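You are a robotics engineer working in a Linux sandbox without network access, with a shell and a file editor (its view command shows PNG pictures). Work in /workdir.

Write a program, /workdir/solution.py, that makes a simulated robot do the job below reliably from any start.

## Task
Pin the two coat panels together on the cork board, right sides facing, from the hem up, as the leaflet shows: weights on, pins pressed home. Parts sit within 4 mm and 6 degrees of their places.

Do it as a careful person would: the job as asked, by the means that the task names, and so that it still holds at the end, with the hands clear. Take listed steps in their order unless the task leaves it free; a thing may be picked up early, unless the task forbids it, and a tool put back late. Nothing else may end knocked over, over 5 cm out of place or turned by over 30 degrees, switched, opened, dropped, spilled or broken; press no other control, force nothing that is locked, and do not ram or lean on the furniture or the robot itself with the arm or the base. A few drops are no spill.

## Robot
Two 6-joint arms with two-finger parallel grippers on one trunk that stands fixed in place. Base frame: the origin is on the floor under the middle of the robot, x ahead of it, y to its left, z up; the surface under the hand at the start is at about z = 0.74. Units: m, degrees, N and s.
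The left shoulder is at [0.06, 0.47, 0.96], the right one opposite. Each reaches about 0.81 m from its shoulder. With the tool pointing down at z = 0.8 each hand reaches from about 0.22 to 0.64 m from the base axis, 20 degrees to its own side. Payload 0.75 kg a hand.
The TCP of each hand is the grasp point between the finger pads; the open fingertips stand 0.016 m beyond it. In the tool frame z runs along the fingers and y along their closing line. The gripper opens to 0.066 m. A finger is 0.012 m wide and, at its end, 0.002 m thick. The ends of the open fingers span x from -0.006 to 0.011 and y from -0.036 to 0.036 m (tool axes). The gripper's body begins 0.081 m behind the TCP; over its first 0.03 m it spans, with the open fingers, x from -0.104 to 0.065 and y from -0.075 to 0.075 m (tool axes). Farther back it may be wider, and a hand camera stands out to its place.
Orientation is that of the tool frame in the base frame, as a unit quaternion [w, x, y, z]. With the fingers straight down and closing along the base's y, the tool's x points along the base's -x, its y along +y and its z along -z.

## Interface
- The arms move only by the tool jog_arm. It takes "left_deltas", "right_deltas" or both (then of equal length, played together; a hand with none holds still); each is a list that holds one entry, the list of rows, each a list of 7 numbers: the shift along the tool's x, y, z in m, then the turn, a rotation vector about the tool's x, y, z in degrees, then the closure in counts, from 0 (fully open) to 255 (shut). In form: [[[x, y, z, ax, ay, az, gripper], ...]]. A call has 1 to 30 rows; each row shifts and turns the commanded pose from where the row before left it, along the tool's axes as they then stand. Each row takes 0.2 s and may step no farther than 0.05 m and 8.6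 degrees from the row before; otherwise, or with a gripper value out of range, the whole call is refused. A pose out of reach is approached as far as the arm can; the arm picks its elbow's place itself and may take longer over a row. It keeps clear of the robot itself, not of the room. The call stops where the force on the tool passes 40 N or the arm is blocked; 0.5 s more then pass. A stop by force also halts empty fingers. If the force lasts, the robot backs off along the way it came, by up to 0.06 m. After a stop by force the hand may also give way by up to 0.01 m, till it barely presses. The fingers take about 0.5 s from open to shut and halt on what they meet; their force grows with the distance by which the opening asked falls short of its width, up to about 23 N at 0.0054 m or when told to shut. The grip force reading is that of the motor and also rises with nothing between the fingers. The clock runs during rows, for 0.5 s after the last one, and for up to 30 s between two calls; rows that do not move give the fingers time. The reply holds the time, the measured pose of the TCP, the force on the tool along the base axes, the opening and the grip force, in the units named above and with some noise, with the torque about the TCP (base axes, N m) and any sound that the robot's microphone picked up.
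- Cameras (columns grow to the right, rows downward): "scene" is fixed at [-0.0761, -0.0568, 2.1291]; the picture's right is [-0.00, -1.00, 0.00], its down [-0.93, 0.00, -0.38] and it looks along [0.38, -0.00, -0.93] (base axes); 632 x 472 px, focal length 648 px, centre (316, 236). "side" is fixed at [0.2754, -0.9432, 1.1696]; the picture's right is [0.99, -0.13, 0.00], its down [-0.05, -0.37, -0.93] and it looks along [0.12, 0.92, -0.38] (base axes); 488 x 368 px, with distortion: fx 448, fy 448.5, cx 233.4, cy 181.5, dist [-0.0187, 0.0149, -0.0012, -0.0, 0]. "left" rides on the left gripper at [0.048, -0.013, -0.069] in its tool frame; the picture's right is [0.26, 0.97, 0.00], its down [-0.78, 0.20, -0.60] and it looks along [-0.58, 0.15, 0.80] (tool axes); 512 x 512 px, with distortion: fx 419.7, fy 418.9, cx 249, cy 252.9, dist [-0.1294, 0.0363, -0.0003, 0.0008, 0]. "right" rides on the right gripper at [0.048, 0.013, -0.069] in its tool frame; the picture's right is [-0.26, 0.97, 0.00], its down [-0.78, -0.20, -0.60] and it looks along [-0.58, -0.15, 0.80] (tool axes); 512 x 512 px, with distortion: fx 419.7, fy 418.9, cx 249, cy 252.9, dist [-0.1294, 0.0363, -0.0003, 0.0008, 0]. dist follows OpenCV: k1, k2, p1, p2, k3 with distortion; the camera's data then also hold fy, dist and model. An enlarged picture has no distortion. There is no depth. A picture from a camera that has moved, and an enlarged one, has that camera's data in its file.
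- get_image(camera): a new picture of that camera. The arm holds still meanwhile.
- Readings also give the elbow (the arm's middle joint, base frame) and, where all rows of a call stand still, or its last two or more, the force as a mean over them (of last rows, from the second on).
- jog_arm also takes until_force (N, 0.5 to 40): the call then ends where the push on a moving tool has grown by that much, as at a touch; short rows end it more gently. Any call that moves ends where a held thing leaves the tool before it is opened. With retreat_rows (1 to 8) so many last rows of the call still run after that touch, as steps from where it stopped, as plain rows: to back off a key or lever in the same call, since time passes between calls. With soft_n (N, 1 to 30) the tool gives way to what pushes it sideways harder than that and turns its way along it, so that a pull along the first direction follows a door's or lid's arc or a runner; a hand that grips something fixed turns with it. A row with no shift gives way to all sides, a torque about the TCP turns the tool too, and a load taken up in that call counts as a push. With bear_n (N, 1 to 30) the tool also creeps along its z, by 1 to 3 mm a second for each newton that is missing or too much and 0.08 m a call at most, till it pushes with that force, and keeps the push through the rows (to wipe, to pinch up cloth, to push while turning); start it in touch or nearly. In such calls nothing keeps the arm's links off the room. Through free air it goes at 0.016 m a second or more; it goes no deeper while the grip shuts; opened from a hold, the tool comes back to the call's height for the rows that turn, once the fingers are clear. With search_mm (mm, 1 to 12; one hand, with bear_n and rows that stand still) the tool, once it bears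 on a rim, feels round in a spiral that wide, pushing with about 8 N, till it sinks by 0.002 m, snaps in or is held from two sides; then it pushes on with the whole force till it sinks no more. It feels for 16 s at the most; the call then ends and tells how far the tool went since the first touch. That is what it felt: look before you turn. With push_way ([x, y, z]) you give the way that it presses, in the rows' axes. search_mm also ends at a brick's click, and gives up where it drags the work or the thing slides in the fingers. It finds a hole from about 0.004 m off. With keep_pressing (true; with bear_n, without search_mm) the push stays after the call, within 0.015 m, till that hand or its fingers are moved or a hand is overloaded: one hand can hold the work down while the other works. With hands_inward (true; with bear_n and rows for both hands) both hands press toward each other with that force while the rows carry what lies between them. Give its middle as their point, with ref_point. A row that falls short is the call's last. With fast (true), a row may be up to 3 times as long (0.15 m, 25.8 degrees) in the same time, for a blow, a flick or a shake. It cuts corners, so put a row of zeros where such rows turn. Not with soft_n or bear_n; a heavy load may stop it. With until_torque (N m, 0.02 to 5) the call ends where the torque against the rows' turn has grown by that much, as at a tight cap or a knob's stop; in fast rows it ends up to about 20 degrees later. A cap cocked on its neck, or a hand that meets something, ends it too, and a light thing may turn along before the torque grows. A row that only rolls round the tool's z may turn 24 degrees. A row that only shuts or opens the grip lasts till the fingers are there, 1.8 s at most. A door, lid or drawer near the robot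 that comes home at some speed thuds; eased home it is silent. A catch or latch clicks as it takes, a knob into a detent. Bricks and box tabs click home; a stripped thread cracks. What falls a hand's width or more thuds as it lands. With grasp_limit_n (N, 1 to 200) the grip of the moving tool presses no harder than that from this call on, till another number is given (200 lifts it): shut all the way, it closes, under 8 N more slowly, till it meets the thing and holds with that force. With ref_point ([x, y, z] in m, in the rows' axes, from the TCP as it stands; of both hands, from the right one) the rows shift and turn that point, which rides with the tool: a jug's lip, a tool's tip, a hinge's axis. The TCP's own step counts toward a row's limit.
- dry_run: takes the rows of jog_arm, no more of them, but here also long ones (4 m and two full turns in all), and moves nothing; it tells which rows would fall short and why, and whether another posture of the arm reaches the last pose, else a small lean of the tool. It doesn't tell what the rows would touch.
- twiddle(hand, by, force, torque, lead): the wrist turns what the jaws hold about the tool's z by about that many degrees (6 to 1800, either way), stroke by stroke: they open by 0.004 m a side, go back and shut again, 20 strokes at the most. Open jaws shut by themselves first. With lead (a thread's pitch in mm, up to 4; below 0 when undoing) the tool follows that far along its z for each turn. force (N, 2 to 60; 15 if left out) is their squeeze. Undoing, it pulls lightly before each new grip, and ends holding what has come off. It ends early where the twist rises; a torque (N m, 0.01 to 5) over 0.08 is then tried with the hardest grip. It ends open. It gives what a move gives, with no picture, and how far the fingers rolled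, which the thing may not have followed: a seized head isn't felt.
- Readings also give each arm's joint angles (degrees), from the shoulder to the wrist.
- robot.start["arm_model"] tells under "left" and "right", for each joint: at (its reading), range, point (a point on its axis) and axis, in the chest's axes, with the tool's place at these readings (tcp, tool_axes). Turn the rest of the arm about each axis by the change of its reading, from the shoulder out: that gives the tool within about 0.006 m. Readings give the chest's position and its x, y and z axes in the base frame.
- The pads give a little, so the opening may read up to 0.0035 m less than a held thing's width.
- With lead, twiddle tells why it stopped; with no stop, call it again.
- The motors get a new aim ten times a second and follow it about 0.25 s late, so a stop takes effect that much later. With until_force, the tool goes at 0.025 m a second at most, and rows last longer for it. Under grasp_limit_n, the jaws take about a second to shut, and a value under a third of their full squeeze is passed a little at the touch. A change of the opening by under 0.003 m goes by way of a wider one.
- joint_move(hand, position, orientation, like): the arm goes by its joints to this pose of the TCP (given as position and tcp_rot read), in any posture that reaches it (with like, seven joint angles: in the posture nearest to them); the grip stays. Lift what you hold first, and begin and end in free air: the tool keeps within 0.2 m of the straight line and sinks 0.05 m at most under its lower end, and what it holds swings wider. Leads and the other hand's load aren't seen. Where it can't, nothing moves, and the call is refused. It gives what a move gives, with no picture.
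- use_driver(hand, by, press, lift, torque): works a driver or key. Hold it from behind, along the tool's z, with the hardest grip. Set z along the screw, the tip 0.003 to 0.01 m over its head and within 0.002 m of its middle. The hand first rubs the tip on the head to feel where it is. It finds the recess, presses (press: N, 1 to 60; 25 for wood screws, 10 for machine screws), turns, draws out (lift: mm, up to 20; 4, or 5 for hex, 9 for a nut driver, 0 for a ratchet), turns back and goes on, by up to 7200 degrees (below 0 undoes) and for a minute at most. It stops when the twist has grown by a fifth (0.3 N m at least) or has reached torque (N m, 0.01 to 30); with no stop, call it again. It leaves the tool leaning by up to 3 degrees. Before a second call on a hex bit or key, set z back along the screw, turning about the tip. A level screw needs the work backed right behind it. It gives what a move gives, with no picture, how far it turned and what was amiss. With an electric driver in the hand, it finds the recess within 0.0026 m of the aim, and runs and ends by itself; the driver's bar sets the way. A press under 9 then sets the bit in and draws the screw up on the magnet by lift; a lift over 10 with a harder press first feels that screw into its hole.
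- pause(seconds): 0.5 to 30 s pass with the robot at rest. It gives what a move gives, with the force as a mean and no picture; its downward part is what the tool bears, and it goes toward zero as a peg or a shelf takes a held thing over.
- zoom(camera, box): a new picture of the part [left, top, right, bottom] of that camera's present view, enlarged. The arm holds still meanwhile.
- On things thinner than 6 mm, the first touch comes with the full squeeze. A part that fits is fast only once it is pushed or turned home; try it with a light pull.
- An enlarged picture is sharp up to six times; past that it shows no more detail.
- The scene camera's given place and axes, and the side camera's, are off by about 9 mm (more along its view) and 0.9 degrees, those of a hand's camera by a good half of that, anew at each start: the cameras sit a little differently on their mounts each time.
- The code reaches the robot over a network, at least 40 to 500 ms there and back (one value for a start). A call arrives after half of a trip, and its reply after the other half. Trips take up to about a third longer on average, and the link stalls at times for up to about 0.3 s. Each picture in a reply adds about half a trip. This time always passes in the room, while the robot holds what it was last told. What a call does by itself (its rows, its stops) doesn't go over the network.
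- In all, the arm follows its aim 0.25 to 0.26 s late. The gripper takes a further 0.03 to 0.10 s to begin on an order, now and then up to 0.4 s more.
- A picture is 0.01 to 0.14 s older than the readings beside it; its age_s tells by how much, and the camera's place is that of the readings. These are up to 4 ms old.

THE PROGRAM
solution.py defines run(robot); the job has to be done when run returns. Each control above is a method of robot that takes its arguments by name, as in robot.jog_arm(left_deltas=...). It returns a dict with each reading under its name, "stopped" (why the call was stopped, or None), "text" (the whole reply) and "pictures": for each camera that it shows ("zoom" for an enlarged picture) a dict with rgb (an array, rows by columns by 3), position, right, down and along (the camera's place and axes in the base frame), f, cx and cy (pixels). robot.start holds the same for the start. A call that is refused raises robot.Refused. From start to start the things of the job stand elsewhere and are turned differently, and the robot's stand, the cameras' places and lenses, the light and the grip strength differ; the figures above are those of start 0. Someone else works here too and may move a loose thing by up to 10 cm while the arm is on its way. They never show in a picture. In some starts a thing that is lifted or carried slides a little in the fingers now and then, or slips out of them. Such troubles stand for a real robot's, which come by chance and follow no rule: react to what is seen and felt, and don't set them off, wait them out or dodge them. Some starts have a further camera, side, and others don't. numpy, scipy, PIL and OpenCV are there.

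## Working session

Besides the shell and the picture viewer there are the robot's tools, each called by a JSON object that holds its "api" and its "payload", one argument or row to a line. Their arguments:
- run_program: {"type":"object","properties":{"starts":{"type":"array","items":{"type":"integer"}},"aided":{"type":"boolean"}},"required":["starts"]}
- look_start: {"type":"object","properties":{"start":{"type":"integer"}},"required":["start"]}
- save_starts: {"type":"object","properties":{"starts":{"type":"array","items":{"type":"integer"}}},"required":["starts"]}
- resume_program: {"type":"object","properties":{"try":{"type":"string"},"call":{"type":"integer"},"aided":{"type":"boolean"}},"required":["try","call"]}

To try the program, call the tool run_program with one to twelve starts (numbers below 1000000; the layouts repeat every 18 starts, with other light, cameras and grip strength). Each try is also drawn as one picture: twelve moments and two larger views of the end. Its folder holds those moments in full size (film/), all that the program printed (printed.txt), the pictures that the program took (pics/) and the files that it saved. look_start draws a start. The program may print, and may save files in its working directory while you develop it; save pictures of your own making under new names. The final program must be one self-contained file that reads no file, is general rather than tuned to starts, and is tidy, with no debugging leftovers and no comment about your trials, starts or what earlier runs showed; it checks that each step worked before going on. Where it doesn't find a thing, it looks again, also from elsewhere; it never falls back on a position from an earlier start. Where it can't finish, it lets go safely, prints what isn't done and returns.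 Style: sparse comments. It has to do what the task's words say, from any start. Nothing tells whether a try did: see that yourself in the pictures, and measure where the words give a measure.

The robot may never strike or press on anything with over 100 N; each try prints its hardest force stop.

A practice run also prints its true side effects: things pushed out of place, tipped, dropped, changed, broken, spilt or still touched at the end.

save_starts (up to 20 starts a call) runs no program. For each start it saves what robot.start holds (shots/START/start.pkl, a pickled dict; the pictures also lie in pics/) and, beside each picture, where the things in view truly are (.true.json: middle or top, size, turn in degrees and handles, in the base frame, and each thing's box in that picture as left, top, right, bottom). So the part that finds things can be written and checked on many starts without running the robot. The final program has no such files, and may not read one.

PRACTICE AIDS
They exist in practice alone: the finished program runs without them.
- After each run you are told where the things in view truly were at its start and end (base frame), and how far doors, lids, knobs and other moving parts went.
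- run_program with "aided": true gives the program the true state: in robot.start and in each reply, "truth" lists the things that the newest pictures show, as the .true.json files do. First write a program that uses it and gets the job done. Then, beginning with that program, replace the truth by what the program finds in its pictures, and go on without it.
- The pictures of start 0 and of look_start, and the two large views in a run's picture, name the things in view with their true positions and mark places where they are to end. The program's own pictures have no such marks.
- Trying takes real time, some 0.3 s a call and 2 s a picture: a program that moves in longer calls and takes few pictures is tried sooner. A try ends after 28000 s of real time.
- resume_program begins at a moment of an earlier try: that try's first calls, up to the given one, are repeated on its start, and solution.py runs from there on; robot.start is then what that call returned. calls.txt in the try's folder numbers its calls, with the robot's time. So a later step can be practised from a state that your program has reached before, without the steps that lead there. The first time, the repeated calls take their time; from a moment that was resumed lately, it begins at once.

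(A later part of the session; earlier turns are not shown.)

View /workdir/tmp/m.png

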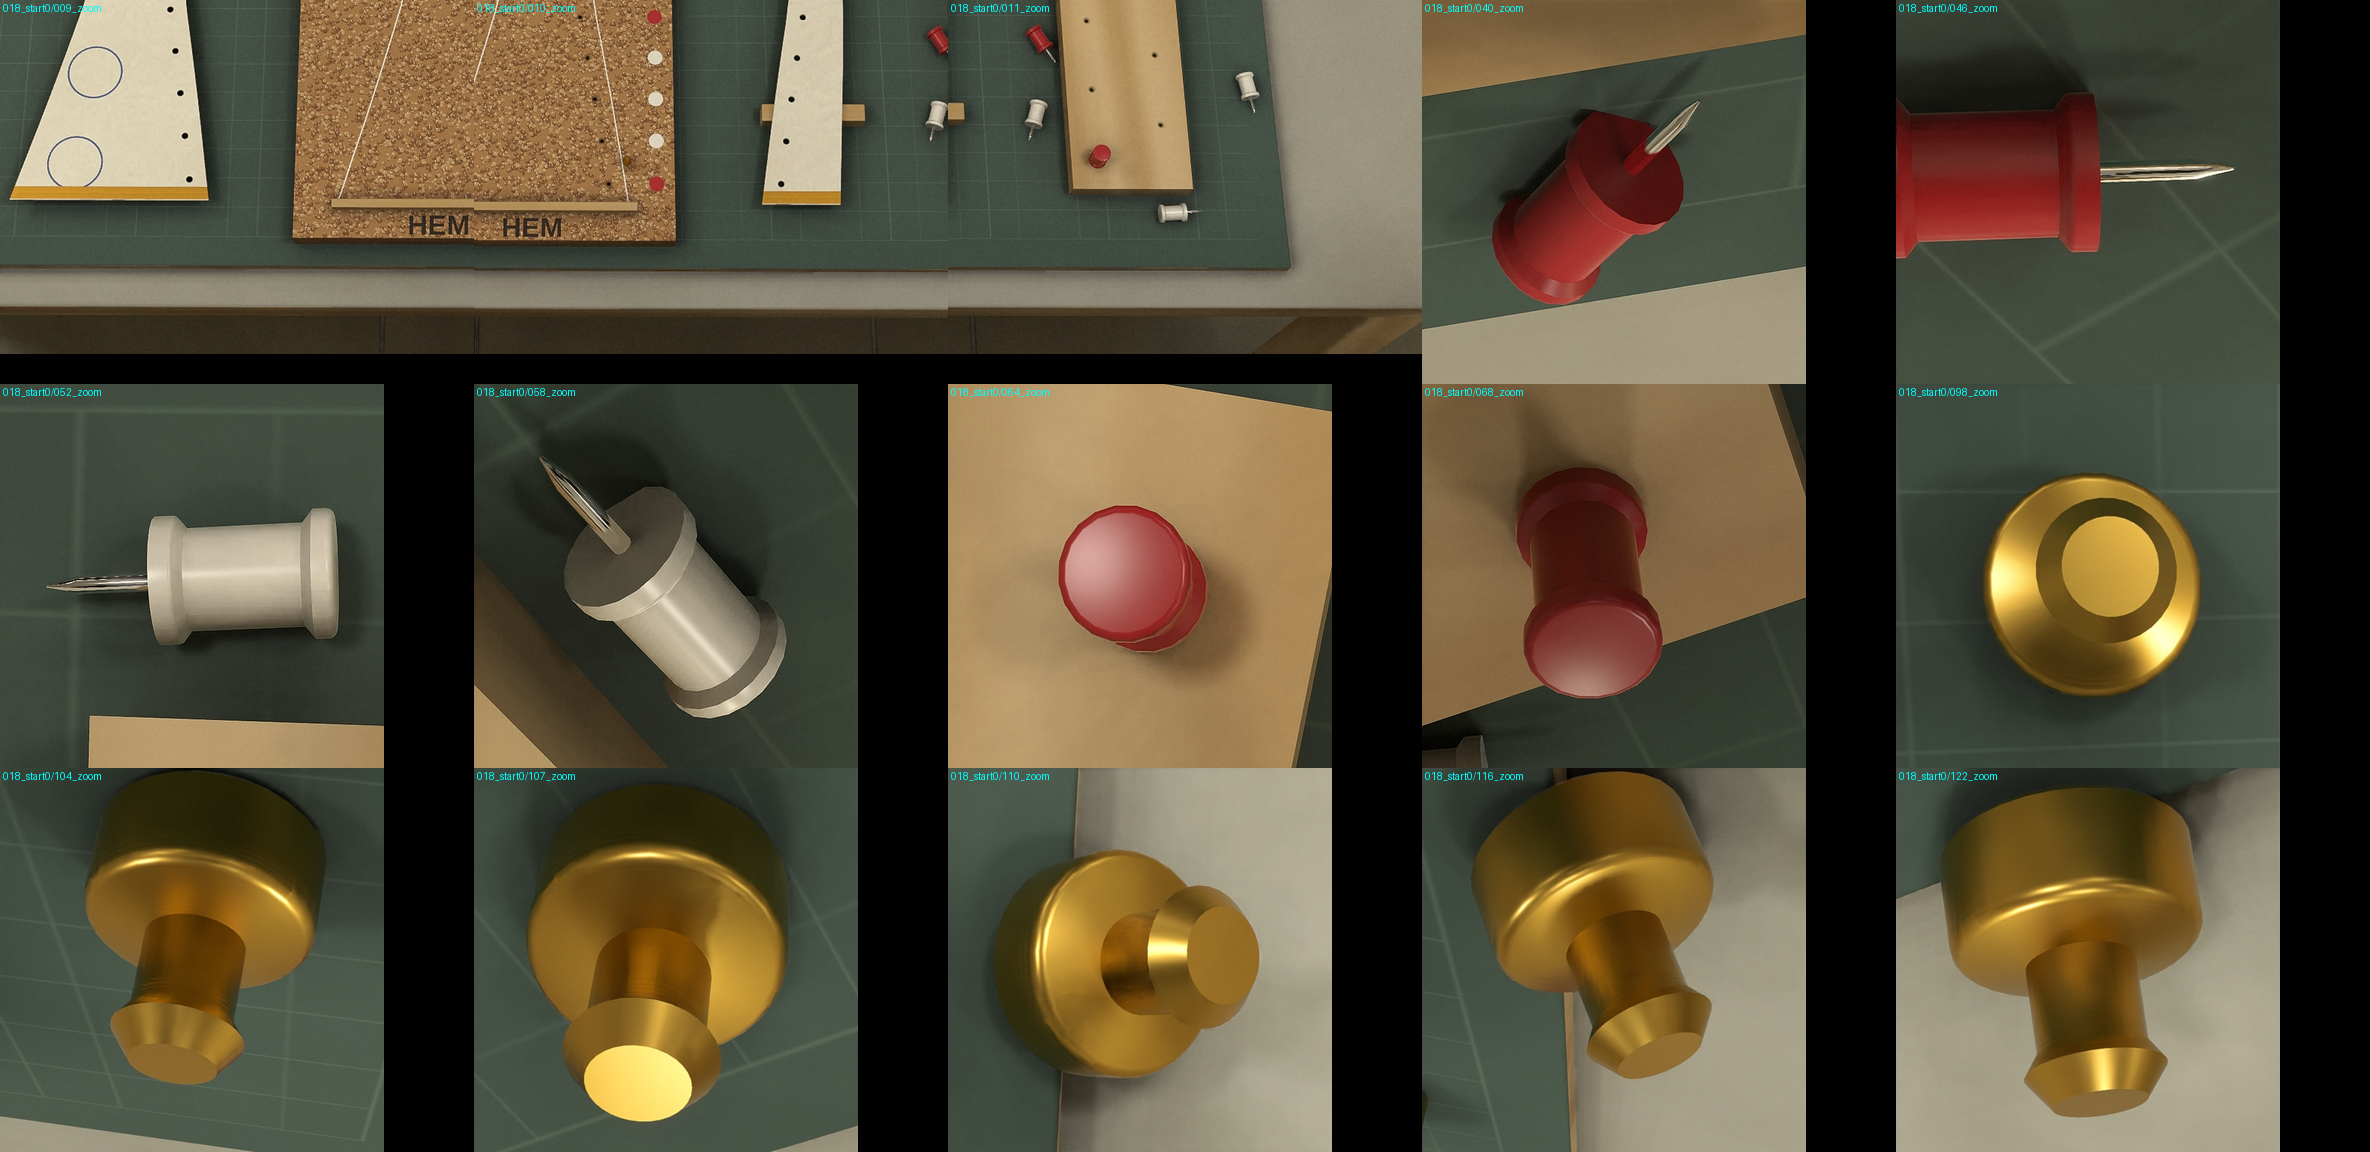

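```bash
cd /workdir && ls && wc -l src/* && cat src/a_geom.py src/b_kit.py
```

```text
L
__pycache__
build.sh
exp
mont.py
off.py
pics
runs
shots
solution.py
src
start0
tmp
  223 src/a_geom.py
   46 src/b_kit.py
  344 src/c_arm.py
  350 src/d_vision.py
   31 src/dbg.py
   64 src/e_room.py
  117 src/f_job.py
  184 src/g_panels.py
 1359 total
"""Pins two coat panels together on the cork board, following the leaflet."""
from itertools import product

import cv2
import numpy as np
from scipy import ndimage
from scipy.optimize import linprog
from scipy.spatial.transform import Rotation

X, Y, Z = np.eye(3)
DOWN = np.diag([-1.0, 1.0, -1.0])


# ---------------------------------------------------------------- geometry

def mm(*values):
    return np.array(values, float) / 1000


def norm(v):
    return np.linalg.norm(v, axis=-1)


def unit(v):
    return v / np.maximum(norm(v), 1e-12)[..., None]


def wrap(degrees):
    return (degrees + 180) % 360 - 180


def heading(v):
    return np.degrees(np.arctan2(v[1], v[0]))


def angle(a, b):
    return np.degrees(np.arccos(np.clip(unit(a) @ unit(b), -1, 1)))


def spin(vector):
    return cv2.Rodrigues(np.array(vector, float))[0]


def turn_of(matrix):
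    return Rotation.from_matrix(matrix[:3, :3]).as_rotvec()


def rot(axis, degrees):
    return spin(np.radians(degrees) * axis)


def swing(a, b):
    """The shortest rotation that takes direction a to direction b."""
    return rot(unit(np.cross(a, b)), angle(a, b))


def frame(position=(0, 0, 0), rotation=np.eye(3)):
    pose = np.eye(4)
    pose[:3, :3], pose[:3, 3] = rotation, position
    return pose


def inv(pose):
    return frame(-pose[:3, :3].T @ pose[:3, 3], pose[:3, :3].T)


def apply(pose, points):
    return np.asarray(points, float) @ pose[:3, :3].T + pose[:3, 3]


def shifted(pose, by):
    return frame(pose[:3, 3] + by, pose[:3, :3])


def twisted(pose, twist):
    return frame(pose[:3, 3] + twist[:3], spin(twist[3:]) @ pose[:3, :3])


def twist_between(a, b):
    return np.r_[b[:3, 3] - a[:3, 3], turn_of(b[:3, :3] @ a[:3, :3].T)]


def placing(point, at, rotation):
    """The pose with this rotation that puts its own point at a given place."""
    return frame(at - rotation @ point, rotation)


def lean(yaw, tilt=0):
    """Tool axes with the fingers tilted from the vertical toward the heading yaw."""
    return rot(Z, yaw) @ rot(Y, -tilt) @ DOWN


def lift(points, z=0.0):
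    points = np.asarray(points, float)
    return np.concatenate([points[..., :2], np.broadcast_to(z, points.shape[:-1])[..., None]], -1)


def cheapest(options, what):
    """The option with the lowest finite cost, which comes first in each."""
    best = min(options, key=lambda option: option[0], default=(np.inf,))
    if not np.isfinite(best[0]):
        raise Failure(f"there is no way to {what}")
    log('   cheapest', what, best[0])  # DBG
    return best[1:]


def ranked(options):
    return sorted((option for option in options if np.isfinite(option[0])), key=lambda option: option[0])


def rectangle(x0, x1, y0, y1):
    return np.array([[x0, y0], [x1, y0], [x1, y1], [x0, y1]], float)


def walk(polygon, step):
    """Points along an anticlockwise polygon, with their outward normals."""
    edges = np.roll(polygon, -1, 0) - polygon
    ends = np.cumsum(norm(edges))
    s = np.arange(step / 2, ends[-1], step)
    i = np.searchsorted(ends, s)
    along = unit(edges)[i]
    points = polygon[i] + edges[i] - along * (ends[i] - s)[:, None]
    return lift(points), lift(np.c_[along[:, 1], -along[:, 0]])


def outside(polygon, points):
    """Signed distance of points from a polygon, positive outside."""
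    contour = (polygon * 1000).astype(np.float32)
    return np.array([-cv2.pointPolygonTest(contour, (float(p[0] * 1000), float(p[1] * 1000)), True)
                     for p in np.atleast_2d(points)]) / 1000


# ---------------------------------------------------------------- pictures

class View:
    """A picture with its lens; pose is the best estimate of where the camera was."""

    def __init__(self, picture):
        self.rgb = np.asarray(picture["rgb"], np.float32)
        self.soft = blur(self.rgb, 0.8)
        self.size = np.array(self.rgb.shape[1::-1])
        self.f = np.array([picture["f"], picture.get("fy", picture["f"])], float)
        self.c = np.array([picture["cx"], picture["cy"]], float) - 0.5
        self.dist = np.array(picture.get("dist", np.zeros(5)), float)
        u, _, vt = np.linalg.svd(np.c_[picture["right"], picture["down"], picture["along"]])
        self.given = frame(picture["position"], u @ vt)
        self.pose = self.given
        self.q = self.tool = None
        self.hidden = []

    def bend(self, xy):
        k1, k2, p1, p2, k3 = self.dist
        x, y = xy[..., 0], xy[..., 1]
        r2 = np.minimum(x * x + y * y, 1.5)
        k = 1 + r2 * (k1 + r2 * (k2 + r2 * k3))
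        return np.stack([x * k + 2 * p1 * x * y + p2 * (r2 + 2 * x * x),
                         y * k + p1 * (r2 + 2 * y * y) + 2 * p2 * x * y], -1)

    def project(self, points, pose=None):
        local = apply(inv(self.pose if pose is None else pose), points)
        xy = np.clip(local[..., :2] / np.maximum(local[..., 2:], 1e-6), -4, 4)
        return (self.bend(xy) if self.dist.any() else xy) * self.f + self.c

    def rays(self, pixels):
        seen = xy = (np.asarray(pixels, float) - self.c) / self.f
        for _ in range(8 if self.dist.any() else 0):
            xy = xy + seen - self.bend(xy)
        return unit(lift(xy, 1.0)) @ self.pose[:3, :3].T

    def ground(self, pixels, z):
        rays, eye = self.rays(pixels), self.pose[:3, 3]
        return eye + rays * ((z - eye[2]) / rays[..., 2:])

    def shows(self, pixels, margin=2):
        return ((pixels >= margin) & (pixels <= self.size - 1 - margin)).all(-1)

    def clear(self, pixels):
        """Whether pixels lie in the picture and are not covered by the robot."""
        mask = np.ones(self.rgb.shape[:2], np.float32)
        for piece in self.hidden:
            hull = cv2.convexHull(self.project(piece).round().astype(np.int32))
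            cv2.fillConvexPoly(mask, hull, 0)
        return self.shows(pixels) & (sample(cv2.erode(mask, np.ones((7, 7))), pixels) > 0.5)

    def pixel_size(self, points):
        return norm(points - self.pose[:3, 3]) / self.f[0]


def zoom_box(view, pixels, least):
    low, high = pixels.min(0), pixels.max(0)
    size = view.size * np.clip(((high - low) / view.size).max(), least / view.size[0], 0.98)
    corner = np.clip((low + high - size) / 2, 0, view.size - size)
    return [*corner, *(corner + size)]


def sample(image, pixels):
    flat = np.asarray(pixels, np.float32).reshape(-1, pixels.shape[-2], 2)
    values = cv2.remap(image, flat, None, cv2.INTER_LINEAR, borderMode=cv2.BORDER_REPLICATE)
    return values.reshape(pixels.shape[:-1] + image.shape[2:])


def blur(image, sigma):
    return cv2.GaussianBlur(image, (0, 0), sigma)


def peaks(profiles):
    """Sub-sample place and height of the maximum of each row."""
    i = profiles[:, 1:-1].argmax(1) + 1
    a, b, c = (profiles[np.arange(len(i)), i + k] for k in (-1, 0, 1))
    return i + np.clip((a - c) / (2 * np.minimum(a - 2 * b + c, -1e-9)), -1, 1), b


def fit(residuals, x, sigma, centre=0.0, rounds=6, scale=2.0):
    """Robust Gauss-Newton with a Gaussian prior. Returns the fit, its residuals and covariance."""
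    x, sigma = np.array(x, float), np.asarray(sigma, float)
    for k in range(rounds):
        r = residuals(x)
        jacobian = np.array([(residuals(x + step * 1e-4) - r) / 1e-4 for step in np.diag(sigma)]).T
        width = max(scale, 3 * np.median(abs(r))) if len(r) and k < rounds - 2 else scale
        weighted = jacobian.T / (1 + (r / width) ** 2)
        covariance = np.linalg.inv(weighted @ jacobian + np.eye(len(x)))
        x = x - sigma * (covariance @ (weighted @ r + (x - centre) / sigma))
    return x, residuals(x), covariance * np.outer(sigma, sigma)


# ---------------------------------------------------------------- the kit
# The working frame lies on the mat's middle, x from hem to neck. The board's frame lies on its
# cork; a panel's frame is the board's once the panel is in place, at half its thickness.

MAT_ABOVE_FLOOR, TABLE, CORK, THICK = 0.749, -0.009, 0.016, 0.002
MAT = rectangle(-0.18, 0.18, -0.44, 0.44)
WORK_AREA = MAT[0] - 0.05, MAT[2] + (0.08, 0.06)
LEAFLET = rectangle(0.21, 0.6, -0.21, 0.33)
GRID = 0.02
BLOCK, BLOCK_TOP = rectangle(-0.13, 0.11, -0.3755, -0.2955), 0.015
RESTS, REST_TOP = [rectangle(x - 0.006, x + 0.006, *y) for x in (-0.075, 0.075)
                   for y in ((-0.225, -0.155), (0.178, 0.245))], 0.014
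BOARD = rectangle(-0.165, 0.165, -0.095, 0.095)
RAIL, RAIL_TOP = rectangle(-0.1465, -0.1405, -0.07, 0.07), 0.008
STOPS, STOP_RADIUS = mm((-112, -63.3), (68, -43)), 0.003
HOLES = np.c_[np.linspace(-0.1258, 0.1122, 9),
              mm(-50.7, -46.2, -41.6, -36.7, -31.5, -27.8, -27.7, -30.1, -26.2), np.zeros(9)]
DOTS = HOLES * X - 0.0826 * Y
RINGS = mm((-114.8, 25.2, 0), (-51.8, 16.2, 0))
PIN_COLOURS = ["red", "white", "white", "white", "red", "white", "white", "white", "red"]

HEM_BAND, GYRATION = -0.132, 0.085
SEAM_EDGE = [(-140, -64.2), (-120, -60.8), (-66, -52.4), (-8, -42.5), (8, -40.2), (21, -38.8),
             (34, -38), (45, -38.1), (66, -39.3), (83, -41.2), (93, -41.3), (101, -40.4),
             (109, -38.4), (116, -35.6), (123, -32), (128.3, -28.5), (133.3, -24.5), (146, -11.8)]
WIDE = mm(*SEAM_EDGE, (146, 2), (128, 6), (120, 14), (118, 30), (79, 25.6), (46, 20.6), (33, 20.8),
          (16.6, 22.8), (-8.4, 28.2), (-51.6, 40), (-89, 50.8), (-140, 66.2))
NARROW = mm(*SEAM_EDGE, (146, 8.1), (125, 4.3), (103.4, -2.1), (91, -3.9), (81, -4.5), (61, -4.3),
            (48, -3.3), (23, -3.1), (-7, -3.9), (-46.6, -5.9), (-140, -11.7))


def circle(centre, radius, count=12):
    a = np.arange(count) * 2 * np.pi / count
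    return np.asarray(centre)[:2] + radius * np.c_[np.cos(a), np.sin(a)]


def rims(centres, radius, count):
    """Points on circles, with normals toward their middles."""
    points = np.concatenate([lift(circle(c, radius, count)) for c in centres])
    return points, np.tile(-lift(circle((0, 0), 1, count)), (len(centres), 1))


class Failure(Exception):
    """A step that could not be done."""
```

```bash
cd /workdir && cat src/c_arm.py
```

```text
# ---------------------------------------------------------------- arms

UPPER_ARM, FOREARM, HAND, CRANK = 0.30595, 0.2999, 0.1997, 11.25
LOW = np.array([-170, -95, 20, -170, -100, -172.0])
HIGH = np.array([170, 69, 160, 170, 123, 172.0])
SLOW_STEP = np.array([4, 2, 3, 7, 7, 7])
FULL_OPENING = 0.0661
TIP = mm(3.5, 0, 16.3)
TIP_CORNERS = mm((-1.5, 0, 16.3), (8.5, 0, 16.3))
FINGER_END = np.array([corner + back * np.array([spread, 0, -1]) + side * (0.0015 + 0.29 * back) * Y
                       for corner, spread in zip(TIP_CORNERS, (-0.22, 0.22))
                       for back in np.arange(0, 0.005, 0.0003) for side in (-1, 1)]
                      + [point + side * 0.0015 * Y for point in np.linspace(*TIP_CORNERS, 30) for side in (-1, 1)])
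BENCH_EDGE, BENCH_TOP = 0.135, -0.12


def chain(q):
    """Tool pose, joint places and joint axes, seen from the shoulder."""
    waist = rot(Z, q[0])
    elbow = waist @ rot(Y, q[1] + CRANK)[:, 2] * UPPER_ARM
    forearm = waist @ rot(Y, q[1] + q[2]) @ rot(Z, q[3])
    wrist = elbow + forearm[:, 2] * FOREARM
    tool = forearm @ rot(Y, q[4]) @ rot(Z, q[5])
    places = np.array([np.zeros(3), np.zeros(3), elbow, wrist, wrist, wrist])
    axes = np.array([Z, waist[:, 1], waist[:, 1], forearm[:, 2], forearm[:, 1], tool[:, 2]])
    return frame(wrist + tool[:, 2] * HAND, tool), places, axes


def jacobian(q, point=np.zeros(3)):
    pose, places, axes = chain(q)
    return pose, np.r_[np.cross(axes, apply(pose, point) - places).T, axes.T]


def joints_near(q, pose, rounds=5, damping=0.004):
    """Damped inverse kinematics, which keeps the wrist calm where its axes line up."""
    weights = np.array([1, 1, 1, 0.1, 0.1, 0.1])
    for _ in range(rounds):
        at, j = jacobian(q)
        j = j * weights[:, None]
        error = twist_between(at, pose) * weights
        q = q + np.degrees(np.linalg.solve(j.T @ j + damping ** 2 * np.eye(6), j.T @ error))
    return q


def postures(pose):
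    """The elbow-up joint angles within range that give this pose."""
    wrist = pose[:3, 3] - pose[:3, 2] * HAND
    d = norm(wrist)
    if not 0.1 < d < UPPER_ARM + FOREARM:
        return []
    bend = np.degrees(np.arccos((d * d - UPPER_ARM ** 2 - FOREARM ** 2) / (2 * UPPER_ARM * FOREARM)))
    upper = angle(wrist, Z) - np.degrees(np.arccos((d * d + UPPER_ARM ** 2 - FOREARM ** 2) / (2 * d * UPPER_ARM)))
    m = (rot(Z, heading(wrist)) @ rot(Y, upper + bend)).T @ pose[:3, :3]
    q = np.array([heading(wrist), upper - CRANK, bend + CRANK,
                  heading(m[:, 2]), angle(m[:, 2], Z), heading((-m[2, 0], m[2, 1]))])
    flipped = wrap(q * (1, 1, 1, 1, -1, 1) + (0, 0, 0, 180, 0, 180))
    return [p for p in (q, flipped) if (p > LOW).all() and (p < HIGH).all()]


def strain(q):
    """Grows toward the joints' limits and toward a stretched arm."""
    room = np.minimum(q - LOW, HIGH - q)
    if room.min() < 0:
        return np.inf
    return (np.maximum(1 - room / (20, 8, 20, 20, 15, 15), 0) ** 2).sum() * 2 + (q[3] / 120) ** 2 + (q[5] / 400) ** 2


def hand_points(opening):
    """Points on the outside of the fingers, and on the rest of the hand."""
    fingers = [(x, side * (opening / 2 + y), 0.0163 - back)
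               for back in mm(0, 3, 6, 10, 14, 19, 24, 30, 38, 48, 60, 70) for side in (-1, 1)
               for x in (-0.0015 - 0.26 * back, 0.0035, 0.0085 + 0.26 * back)
               for y in (0.02 * back, min(0.0015 + 0.29 * back, 0.021))]
    camera = [(x, y, z) for x, z in mm((55, -64), (60, -71), (65, -78)) for y in mm(-24, -12, 0, 12, 24)]
    rail = [(x, y, z) for x in mm(-24, 24) for y in np.linspace(-0.075, 0.075, 11) for z in mm(-72, -100)]
    mount = [(x, y, z) for x, z in mm((-65, -110), (-85, -102), (-102, -95), (-107, -106), (-112, -117), (-100, -135))
             for y in mm(-23, -12, 0, 12, 23)]
    wrist = [(x, y, z) for x in mm(-30, 30) for y in mm(-35, 35) for z in mm(-130, -170, -220)]
    return np.array(fingers), np.array(camera + rail + mount + wrist)


def reaching(point, rotation, depth, back=0.003):
    """The tool pose with the fingers' ends at a point, their lowest corner depth below it."""
    pose = placing(TIP - back * Z, point, rotation)
    return shifted(pose, Z * (point[2] - depth - apply(pose, TIP_CORNERS)[:, 2].min()))


class Rig:
    """The robot and its newest readings."""

    def __init__(self, robot):
        self.robot = robot
        self.reading = robot.start

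    def call(self, control, **arguments):
        reply = getattr(self.robot, control)(**arguments)
        if "clock" in reply:
            self.reading = reply
        return reply

    def picture(self, camera, box=None):
        if box is None:
            return View(self.call("get_image", camera=camera)["pictures"][camera])
        return View(self.call("zoom", camera=camera, box=[int(round(v)) for v in box])["pictures"]["zoom"])


class Arm:
    """One arm, with its own calibration and with its joints' sag and friction compensated."""

    # stand (shift, turn), joint zeros, camera mount (shift, turn)
    DOUBT = np.r_[0.025, 0.025, 0.004, [0.004] * 3, 0.03, 0.015, 0.015, [0.05] * 3, [0.007] * 3, [0.007] * 3]

    def __init__(self, rig, name):
        self.rig, self.name = rig, name
        self.side = 1 if name == "left" else -1
        self.signs = np.array([-self.side, 1, 1, -self.side, 1, -self.side])
        start = rig.robot.start
        self.shoulder = frame(np.add(start["chest position"], start["arm_model"][name]["point"][1]))
        self.stand = self.shoulder
        self.lens = View(start["pictures"][name])
        self.mount = inv(self.read_pose()) @ inv(self.shoulder) @ self.lens.given
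        self.errors, self.spread, self.fixes = np.zeros(18), np.diag(self.DOUBT ** 2), []
        self.learnt = np.zeros((2, 6))
        self.aim = self.read_pose()
        self.closure = 0
        self.load = np.zeros((0, 3))
        self.cached = None, None

    def read(self, what):
        return self.rig.reading[f"{self.name}_{what}"]

    def read_pose(self):
        rotation = Rotation.from_quat(np.roll(self.read("tcp_rot"), -1)).as_matrix()
        return inv(self.shoulder) @ frame(self.read("position"), rotation)

    @property
    def q(self):
        if self.cached[0] is not self.rig.reading:
            rounded = np.delete(self.read("joint angles"), 2) * self.signs
            self.cached = self.rig.reading, joints_near(rounded, self.read_pose(), 1, 0.08)
        return self.cached[1]

    @property
    def opening(self):
        return self.read("opening")

    @property
    def pose(self):
        return self.pose_at(self.q)

    def pose_at(self, q, errors=None):
        errors = self.errors if errors is None else errors
        return twisted(self.stand, errors[:6]) @ chain(q + np.degrees(errors[6:12]))[0]

    def camera_at(self, q, errors=None):
        errors = self.errors if errors is None else errors
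        return self.pose_at(q, errors) @ twisted(self.mount, errors[12:])

    def from_shoulder(self, pose):
        return inv(twisted(self.stand, self.errors[:6])) @ pose

    def bearing(self, point):
        return heading(point - self.stand[:3, 3])

    def solve(self, pose, near=None):
        """Joint angles for a pose, or None if it is out of reach."""
        options = [q - np.degrees(self.errors[6:12]) for q in postures(self.from_shoulder(pose))]
        if near is None:
            return min(options, key=lambda q: abs(q[3]) + 0.3 * abs(q[5]), default=None)
        return min(options, key=lambda q: norm(q - near), default=None)

    def follow(self, q, pose):
        zeros = np.degrees(self.errors[6:12])
        return joints_near(q + zeros, self.from_shoulder(pose)) - zeros

    def access(self, pose, rise):
        """Strain of a straight approach to a pose, and the posture it starts from."""
        best = np.inf, None
        for q in postures(self.from_shoulder(pose)):
            q = q - np.degrees(self.errors[6:12])
            if abs(q[3]) < 125:
                above = self.follow(q, shifted(pose, rise))
                miss = twist_between(self.pose_at(above), shifted(pose, rise))
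                cost = max(strain(q), strain(above)) + (abs(above - q).max() / 30) ** 2
                if norm(miss[:3]) < 0.003 and norm(miss[3:]) < 0.05 and cost < best[0]:
                    best = cost, above
        return best

    def line(self, q, goal, step):
        """Joint angles along the straight line from posture q to a pose."""
        start = self.pose_at(q)
        twist = twist_between(start, goal)
        count = int(max(norm(twist[:3]) / step, norm(twist[3:]) / min(0.1, 8 * step))) + 1
        path = []
        for k in range(1, count + 1):
            q = self.follow(q, twisted(start, twist * k / count))
            path.append(q)
        return path

    def photo(self, around=None, least=90):
        """A picture from the hand, enlarged on the given points if there are any."""
        box = None
        if around is not None:
            box = zoom_box(self.lens, self.lens.project(around, self.camera_at(self.q)), least)
        view = self.rig.picture(self.name, box)
        view.q = joints_near(self.q, inv(self.shoulder) @ view.given @ inv(self.mount), 1, 0.08)
        view.tool, view.pose = self.pose_at(view.q), self.camera_at(view.q)
        view.hidden = self.silhouettes(view.q)[:2]
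        return view

    def silhouettes(self, q=None):
        """Corners of convex pieces that cover the fingers, the hand and the arm."""
        q = self.q if q is None else q
        pose = self.pose_at(q)
        fingers, rest = hand_points(self.opening)
        pieces = [fingers[side * fingers[:, 1] >= 0] for side in (-1, 1)]
        pieces += [rest[:15], rest[15:59], rest[59:89], rest[89:]]
        joints = apply(twisted(self.stand, self.errors[:6]), chain(q + np.degrees(self.errors[6:12]))[1])
        ball = 0.055 * np.r_[np.eye(3), -np.eye(3)]
        return [apply(pose, p) for p in pieces] + [np.r_[joints[i] + ball, joints[i + 1] + ball] for i in (1, 2)]

    def calibrate(self, q, seen, covariance):
        """Takes in one sighting of the hand camera's true pose."""
        floor = np.diag([0.00015] * 3 + [0.0005] * 3) ** 2
        self.fixes.append((q, seen, np.linalg.inv(np.linalg.cholesky(covariance + floor))))

        def residuals(errors):
            return np.concatenate([w @ twist_between(self.camera_at(at, errors), pose) for at, pose, w in self.fixes])

        self.errors, misfit, self.spread = fit(residuals, self.errors, self.DOUBT, rounds=4, scale=4)
        return misfit

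    def doubt_at(self, q):
        """How far off the calibration may be in this posture, in m."""
        pose = self.camera_at(q)
        j = np.array([twist_between(pose, self.camera_at(q, self.errors + e * 1e-5)) for e in np.eye(18)]).T
        j = j * 1e5 * np.array([1, 1, 1, 0.1, 0.1, 0.1])[:, None]
        return np.sqrt(np.trace(j @ self.spread @ j.T))

    def lead(self, q, way):
        """What to add to the joints' aim so that they come to rest at q, moving this way."""
        pose, places, axes = chain(q)
        lever = (np.cross(pose[:3, 3] - 0.15 * pose[:3, 2] - places, -Z) * axes).sum(1)
        sag = lever * (0, 0, 0, 11, 11, 0)
        rising = np.array([0.18, 0.9 - 2.3 * lever[1], 0.28, 0.2, 0.23, 0.28]) + self.learnt[0]
        falling = np.array([-0.18, -0.45 - 4.85 * lever[1], -0.7, -0.2, -0.27, -0.28]) + self.learnt[1]
        return (rising + falling) / 2 + way * (rising - falling) / 2 - sag

    def learn(self, goal, way, moved, gain):
        miss = np.clip(goal - self.q, -0.8, 0.8)
        if abs(goal[4]) < 15:
            miss[[3, 5]] = 0
        for row, sign in enumerate((1, -1)):
            self.learnt[row] += gain * miss * ((way * sign > 0.9) & moved)
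        self.learnt = np.clip(self.learnt, -1.2, 1.2)

    def drive(self, aim, like):
        pose = self.shoulder @ aim
        try:
            if not self.rig.call("joint_move", hand=self.name, position=pose[:3, 3].tolist(),
                                 orientation=np.roll(Rotation.from_matrix(pose[:3, :3]).as_quat(), 1).tolist(),
                                 like=np.insert(like * self.signs, 2, 0).tolist())["stopped"]:
                self.aim = aim
                return
            log('   at', self.q, 'to', like, self.read('force'))  # DBG
            self.aim = self.read_pose()
        except self.rig.robot.Refused:
            pass
        start, end = joints_near(self.q, self.aim), joints_near(like, aim)
        arrived = self.send(np.linspace(start, end, 2 + int((abs(end - start) / SLOW_STEP).max()))[1:])
        if not arrived or norm((self.read_pose() - aim)[:3, 3]) > 0.06:
            raise Failure(f"the {self.name} arm was stopped")

    def jump(self, q):
        """A move by the joints, through free air."""
        before = self.q
        way = np.tanh(10 * (q - before))
        aim = np.clip(q + self.lead(q, way), LOW - 2, HIGH + 0.7)
        self.drive(chain(aim)[0], aim)
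        self.learn(q, way, abs(q - before) > 4, 0.2)

    def rest(self):
        """Unloads the joints' friction, so that the arm does not creep on."""
        q = self.q
        self.drive(chain(np.clip(q + self.lead(q, 0), LOW - 2, HIGH + 0.7))[0], q)

    def home_in(self, goal, point=TIP):
        """Closes in on a pose in free air from above, with no joint turning back."""
        q = self.follow(self.q, goal)
        _, places, axes = chain(q)
        way = np.where(self.follow(q, shifted(goal, -0.005 * Z))[:3] < q[:3], -1, 1)
        back = -0.002 * way @ unit(np.cross(axes[:3], places[3] - places[:3]))
        self.jump(self.follow(q, shifted(goal, 3 * back)))
        self.jump(self.follow(q, shifted(goal, back)))
        for gain in (0.65, 0.4, 0.4):
            miss = apply(goal, point) - apply(self.pose, point)
            if miss @ unit(-back) < 0.0008:
                break
            self.drive(shifted(self.aim, gain * miss), self.q)

    def send(self, aims, closures=None):
        """Plays aims for the joints as rows; tells whether they all ran."""
        rows = []
        for k, aim in enumerate(aims):
            self.closure = self.closure if closures is None else closures[k]
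            start = self.aim
            goal = start if aim is None else chain(np.clip(aim, LOW - 2, HIGH + 0.7))[0]
            twist = twist_between(start, goal)
            count = int(max(norm(twist[:3]) / 0.048, norm(twist[3:]) / 0.145)) + 1
            for part in range(1, count + 1):
                pose = twisted(start, twist * part / count)
                step = inv(self.aim) @ pose
                rows.append([*step[:3, 3].tolist(), *np.degrees(turn_of(step)).tolist(), int(self.closure)])
                self.aim = pose
        for first in range(0, len(rows), 30):
            if self.rig.call("jog_arm", **{f"{self.name}_deltas": [rows[first:first + 30]]})["stopped"]:
                self.aim = self.read_pose()
                return False
        return True

    def glide(self, *goals, step=0.012, free=True):
        """Straight moves through poses, ending with the joints' friction unloaded."""
        aims, q, way = [], self.q, np.zeros(6)
        for goal in goals:
            path = self.line(q, goal, step)
            for ahead in path:
                turned = np.clip((ahead - q) * len(path) / 0.04, -1, 1) ** 3
                if len(path) > 1 and abs(turned - way)[:3].max() > 0.7:
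                    aims.append(q + self.lead(q, 0.9 * turned))
                q, way = ahead, turned
                aims.append(q + self.lead(q, way))
        done = self.send(aims + [aims[-1], q + self.lead(q, 0)])
        if done and free:
            self.learn(q, way, True, 0.25)
        return done

    def grip(self, opening, rows=1):
        closure = np.clip(round(255 * (1 - opening / FULL_OPENING)), 0, 255)
        if closure != self.closure:
            now = 255 * (1 - self.opening / FULL_OPENING)
            self.send([None] * rows, np.clip(np.linspace(now, closure, rows + 1)[1:].round(), 0, 255))
        return self.opening
```

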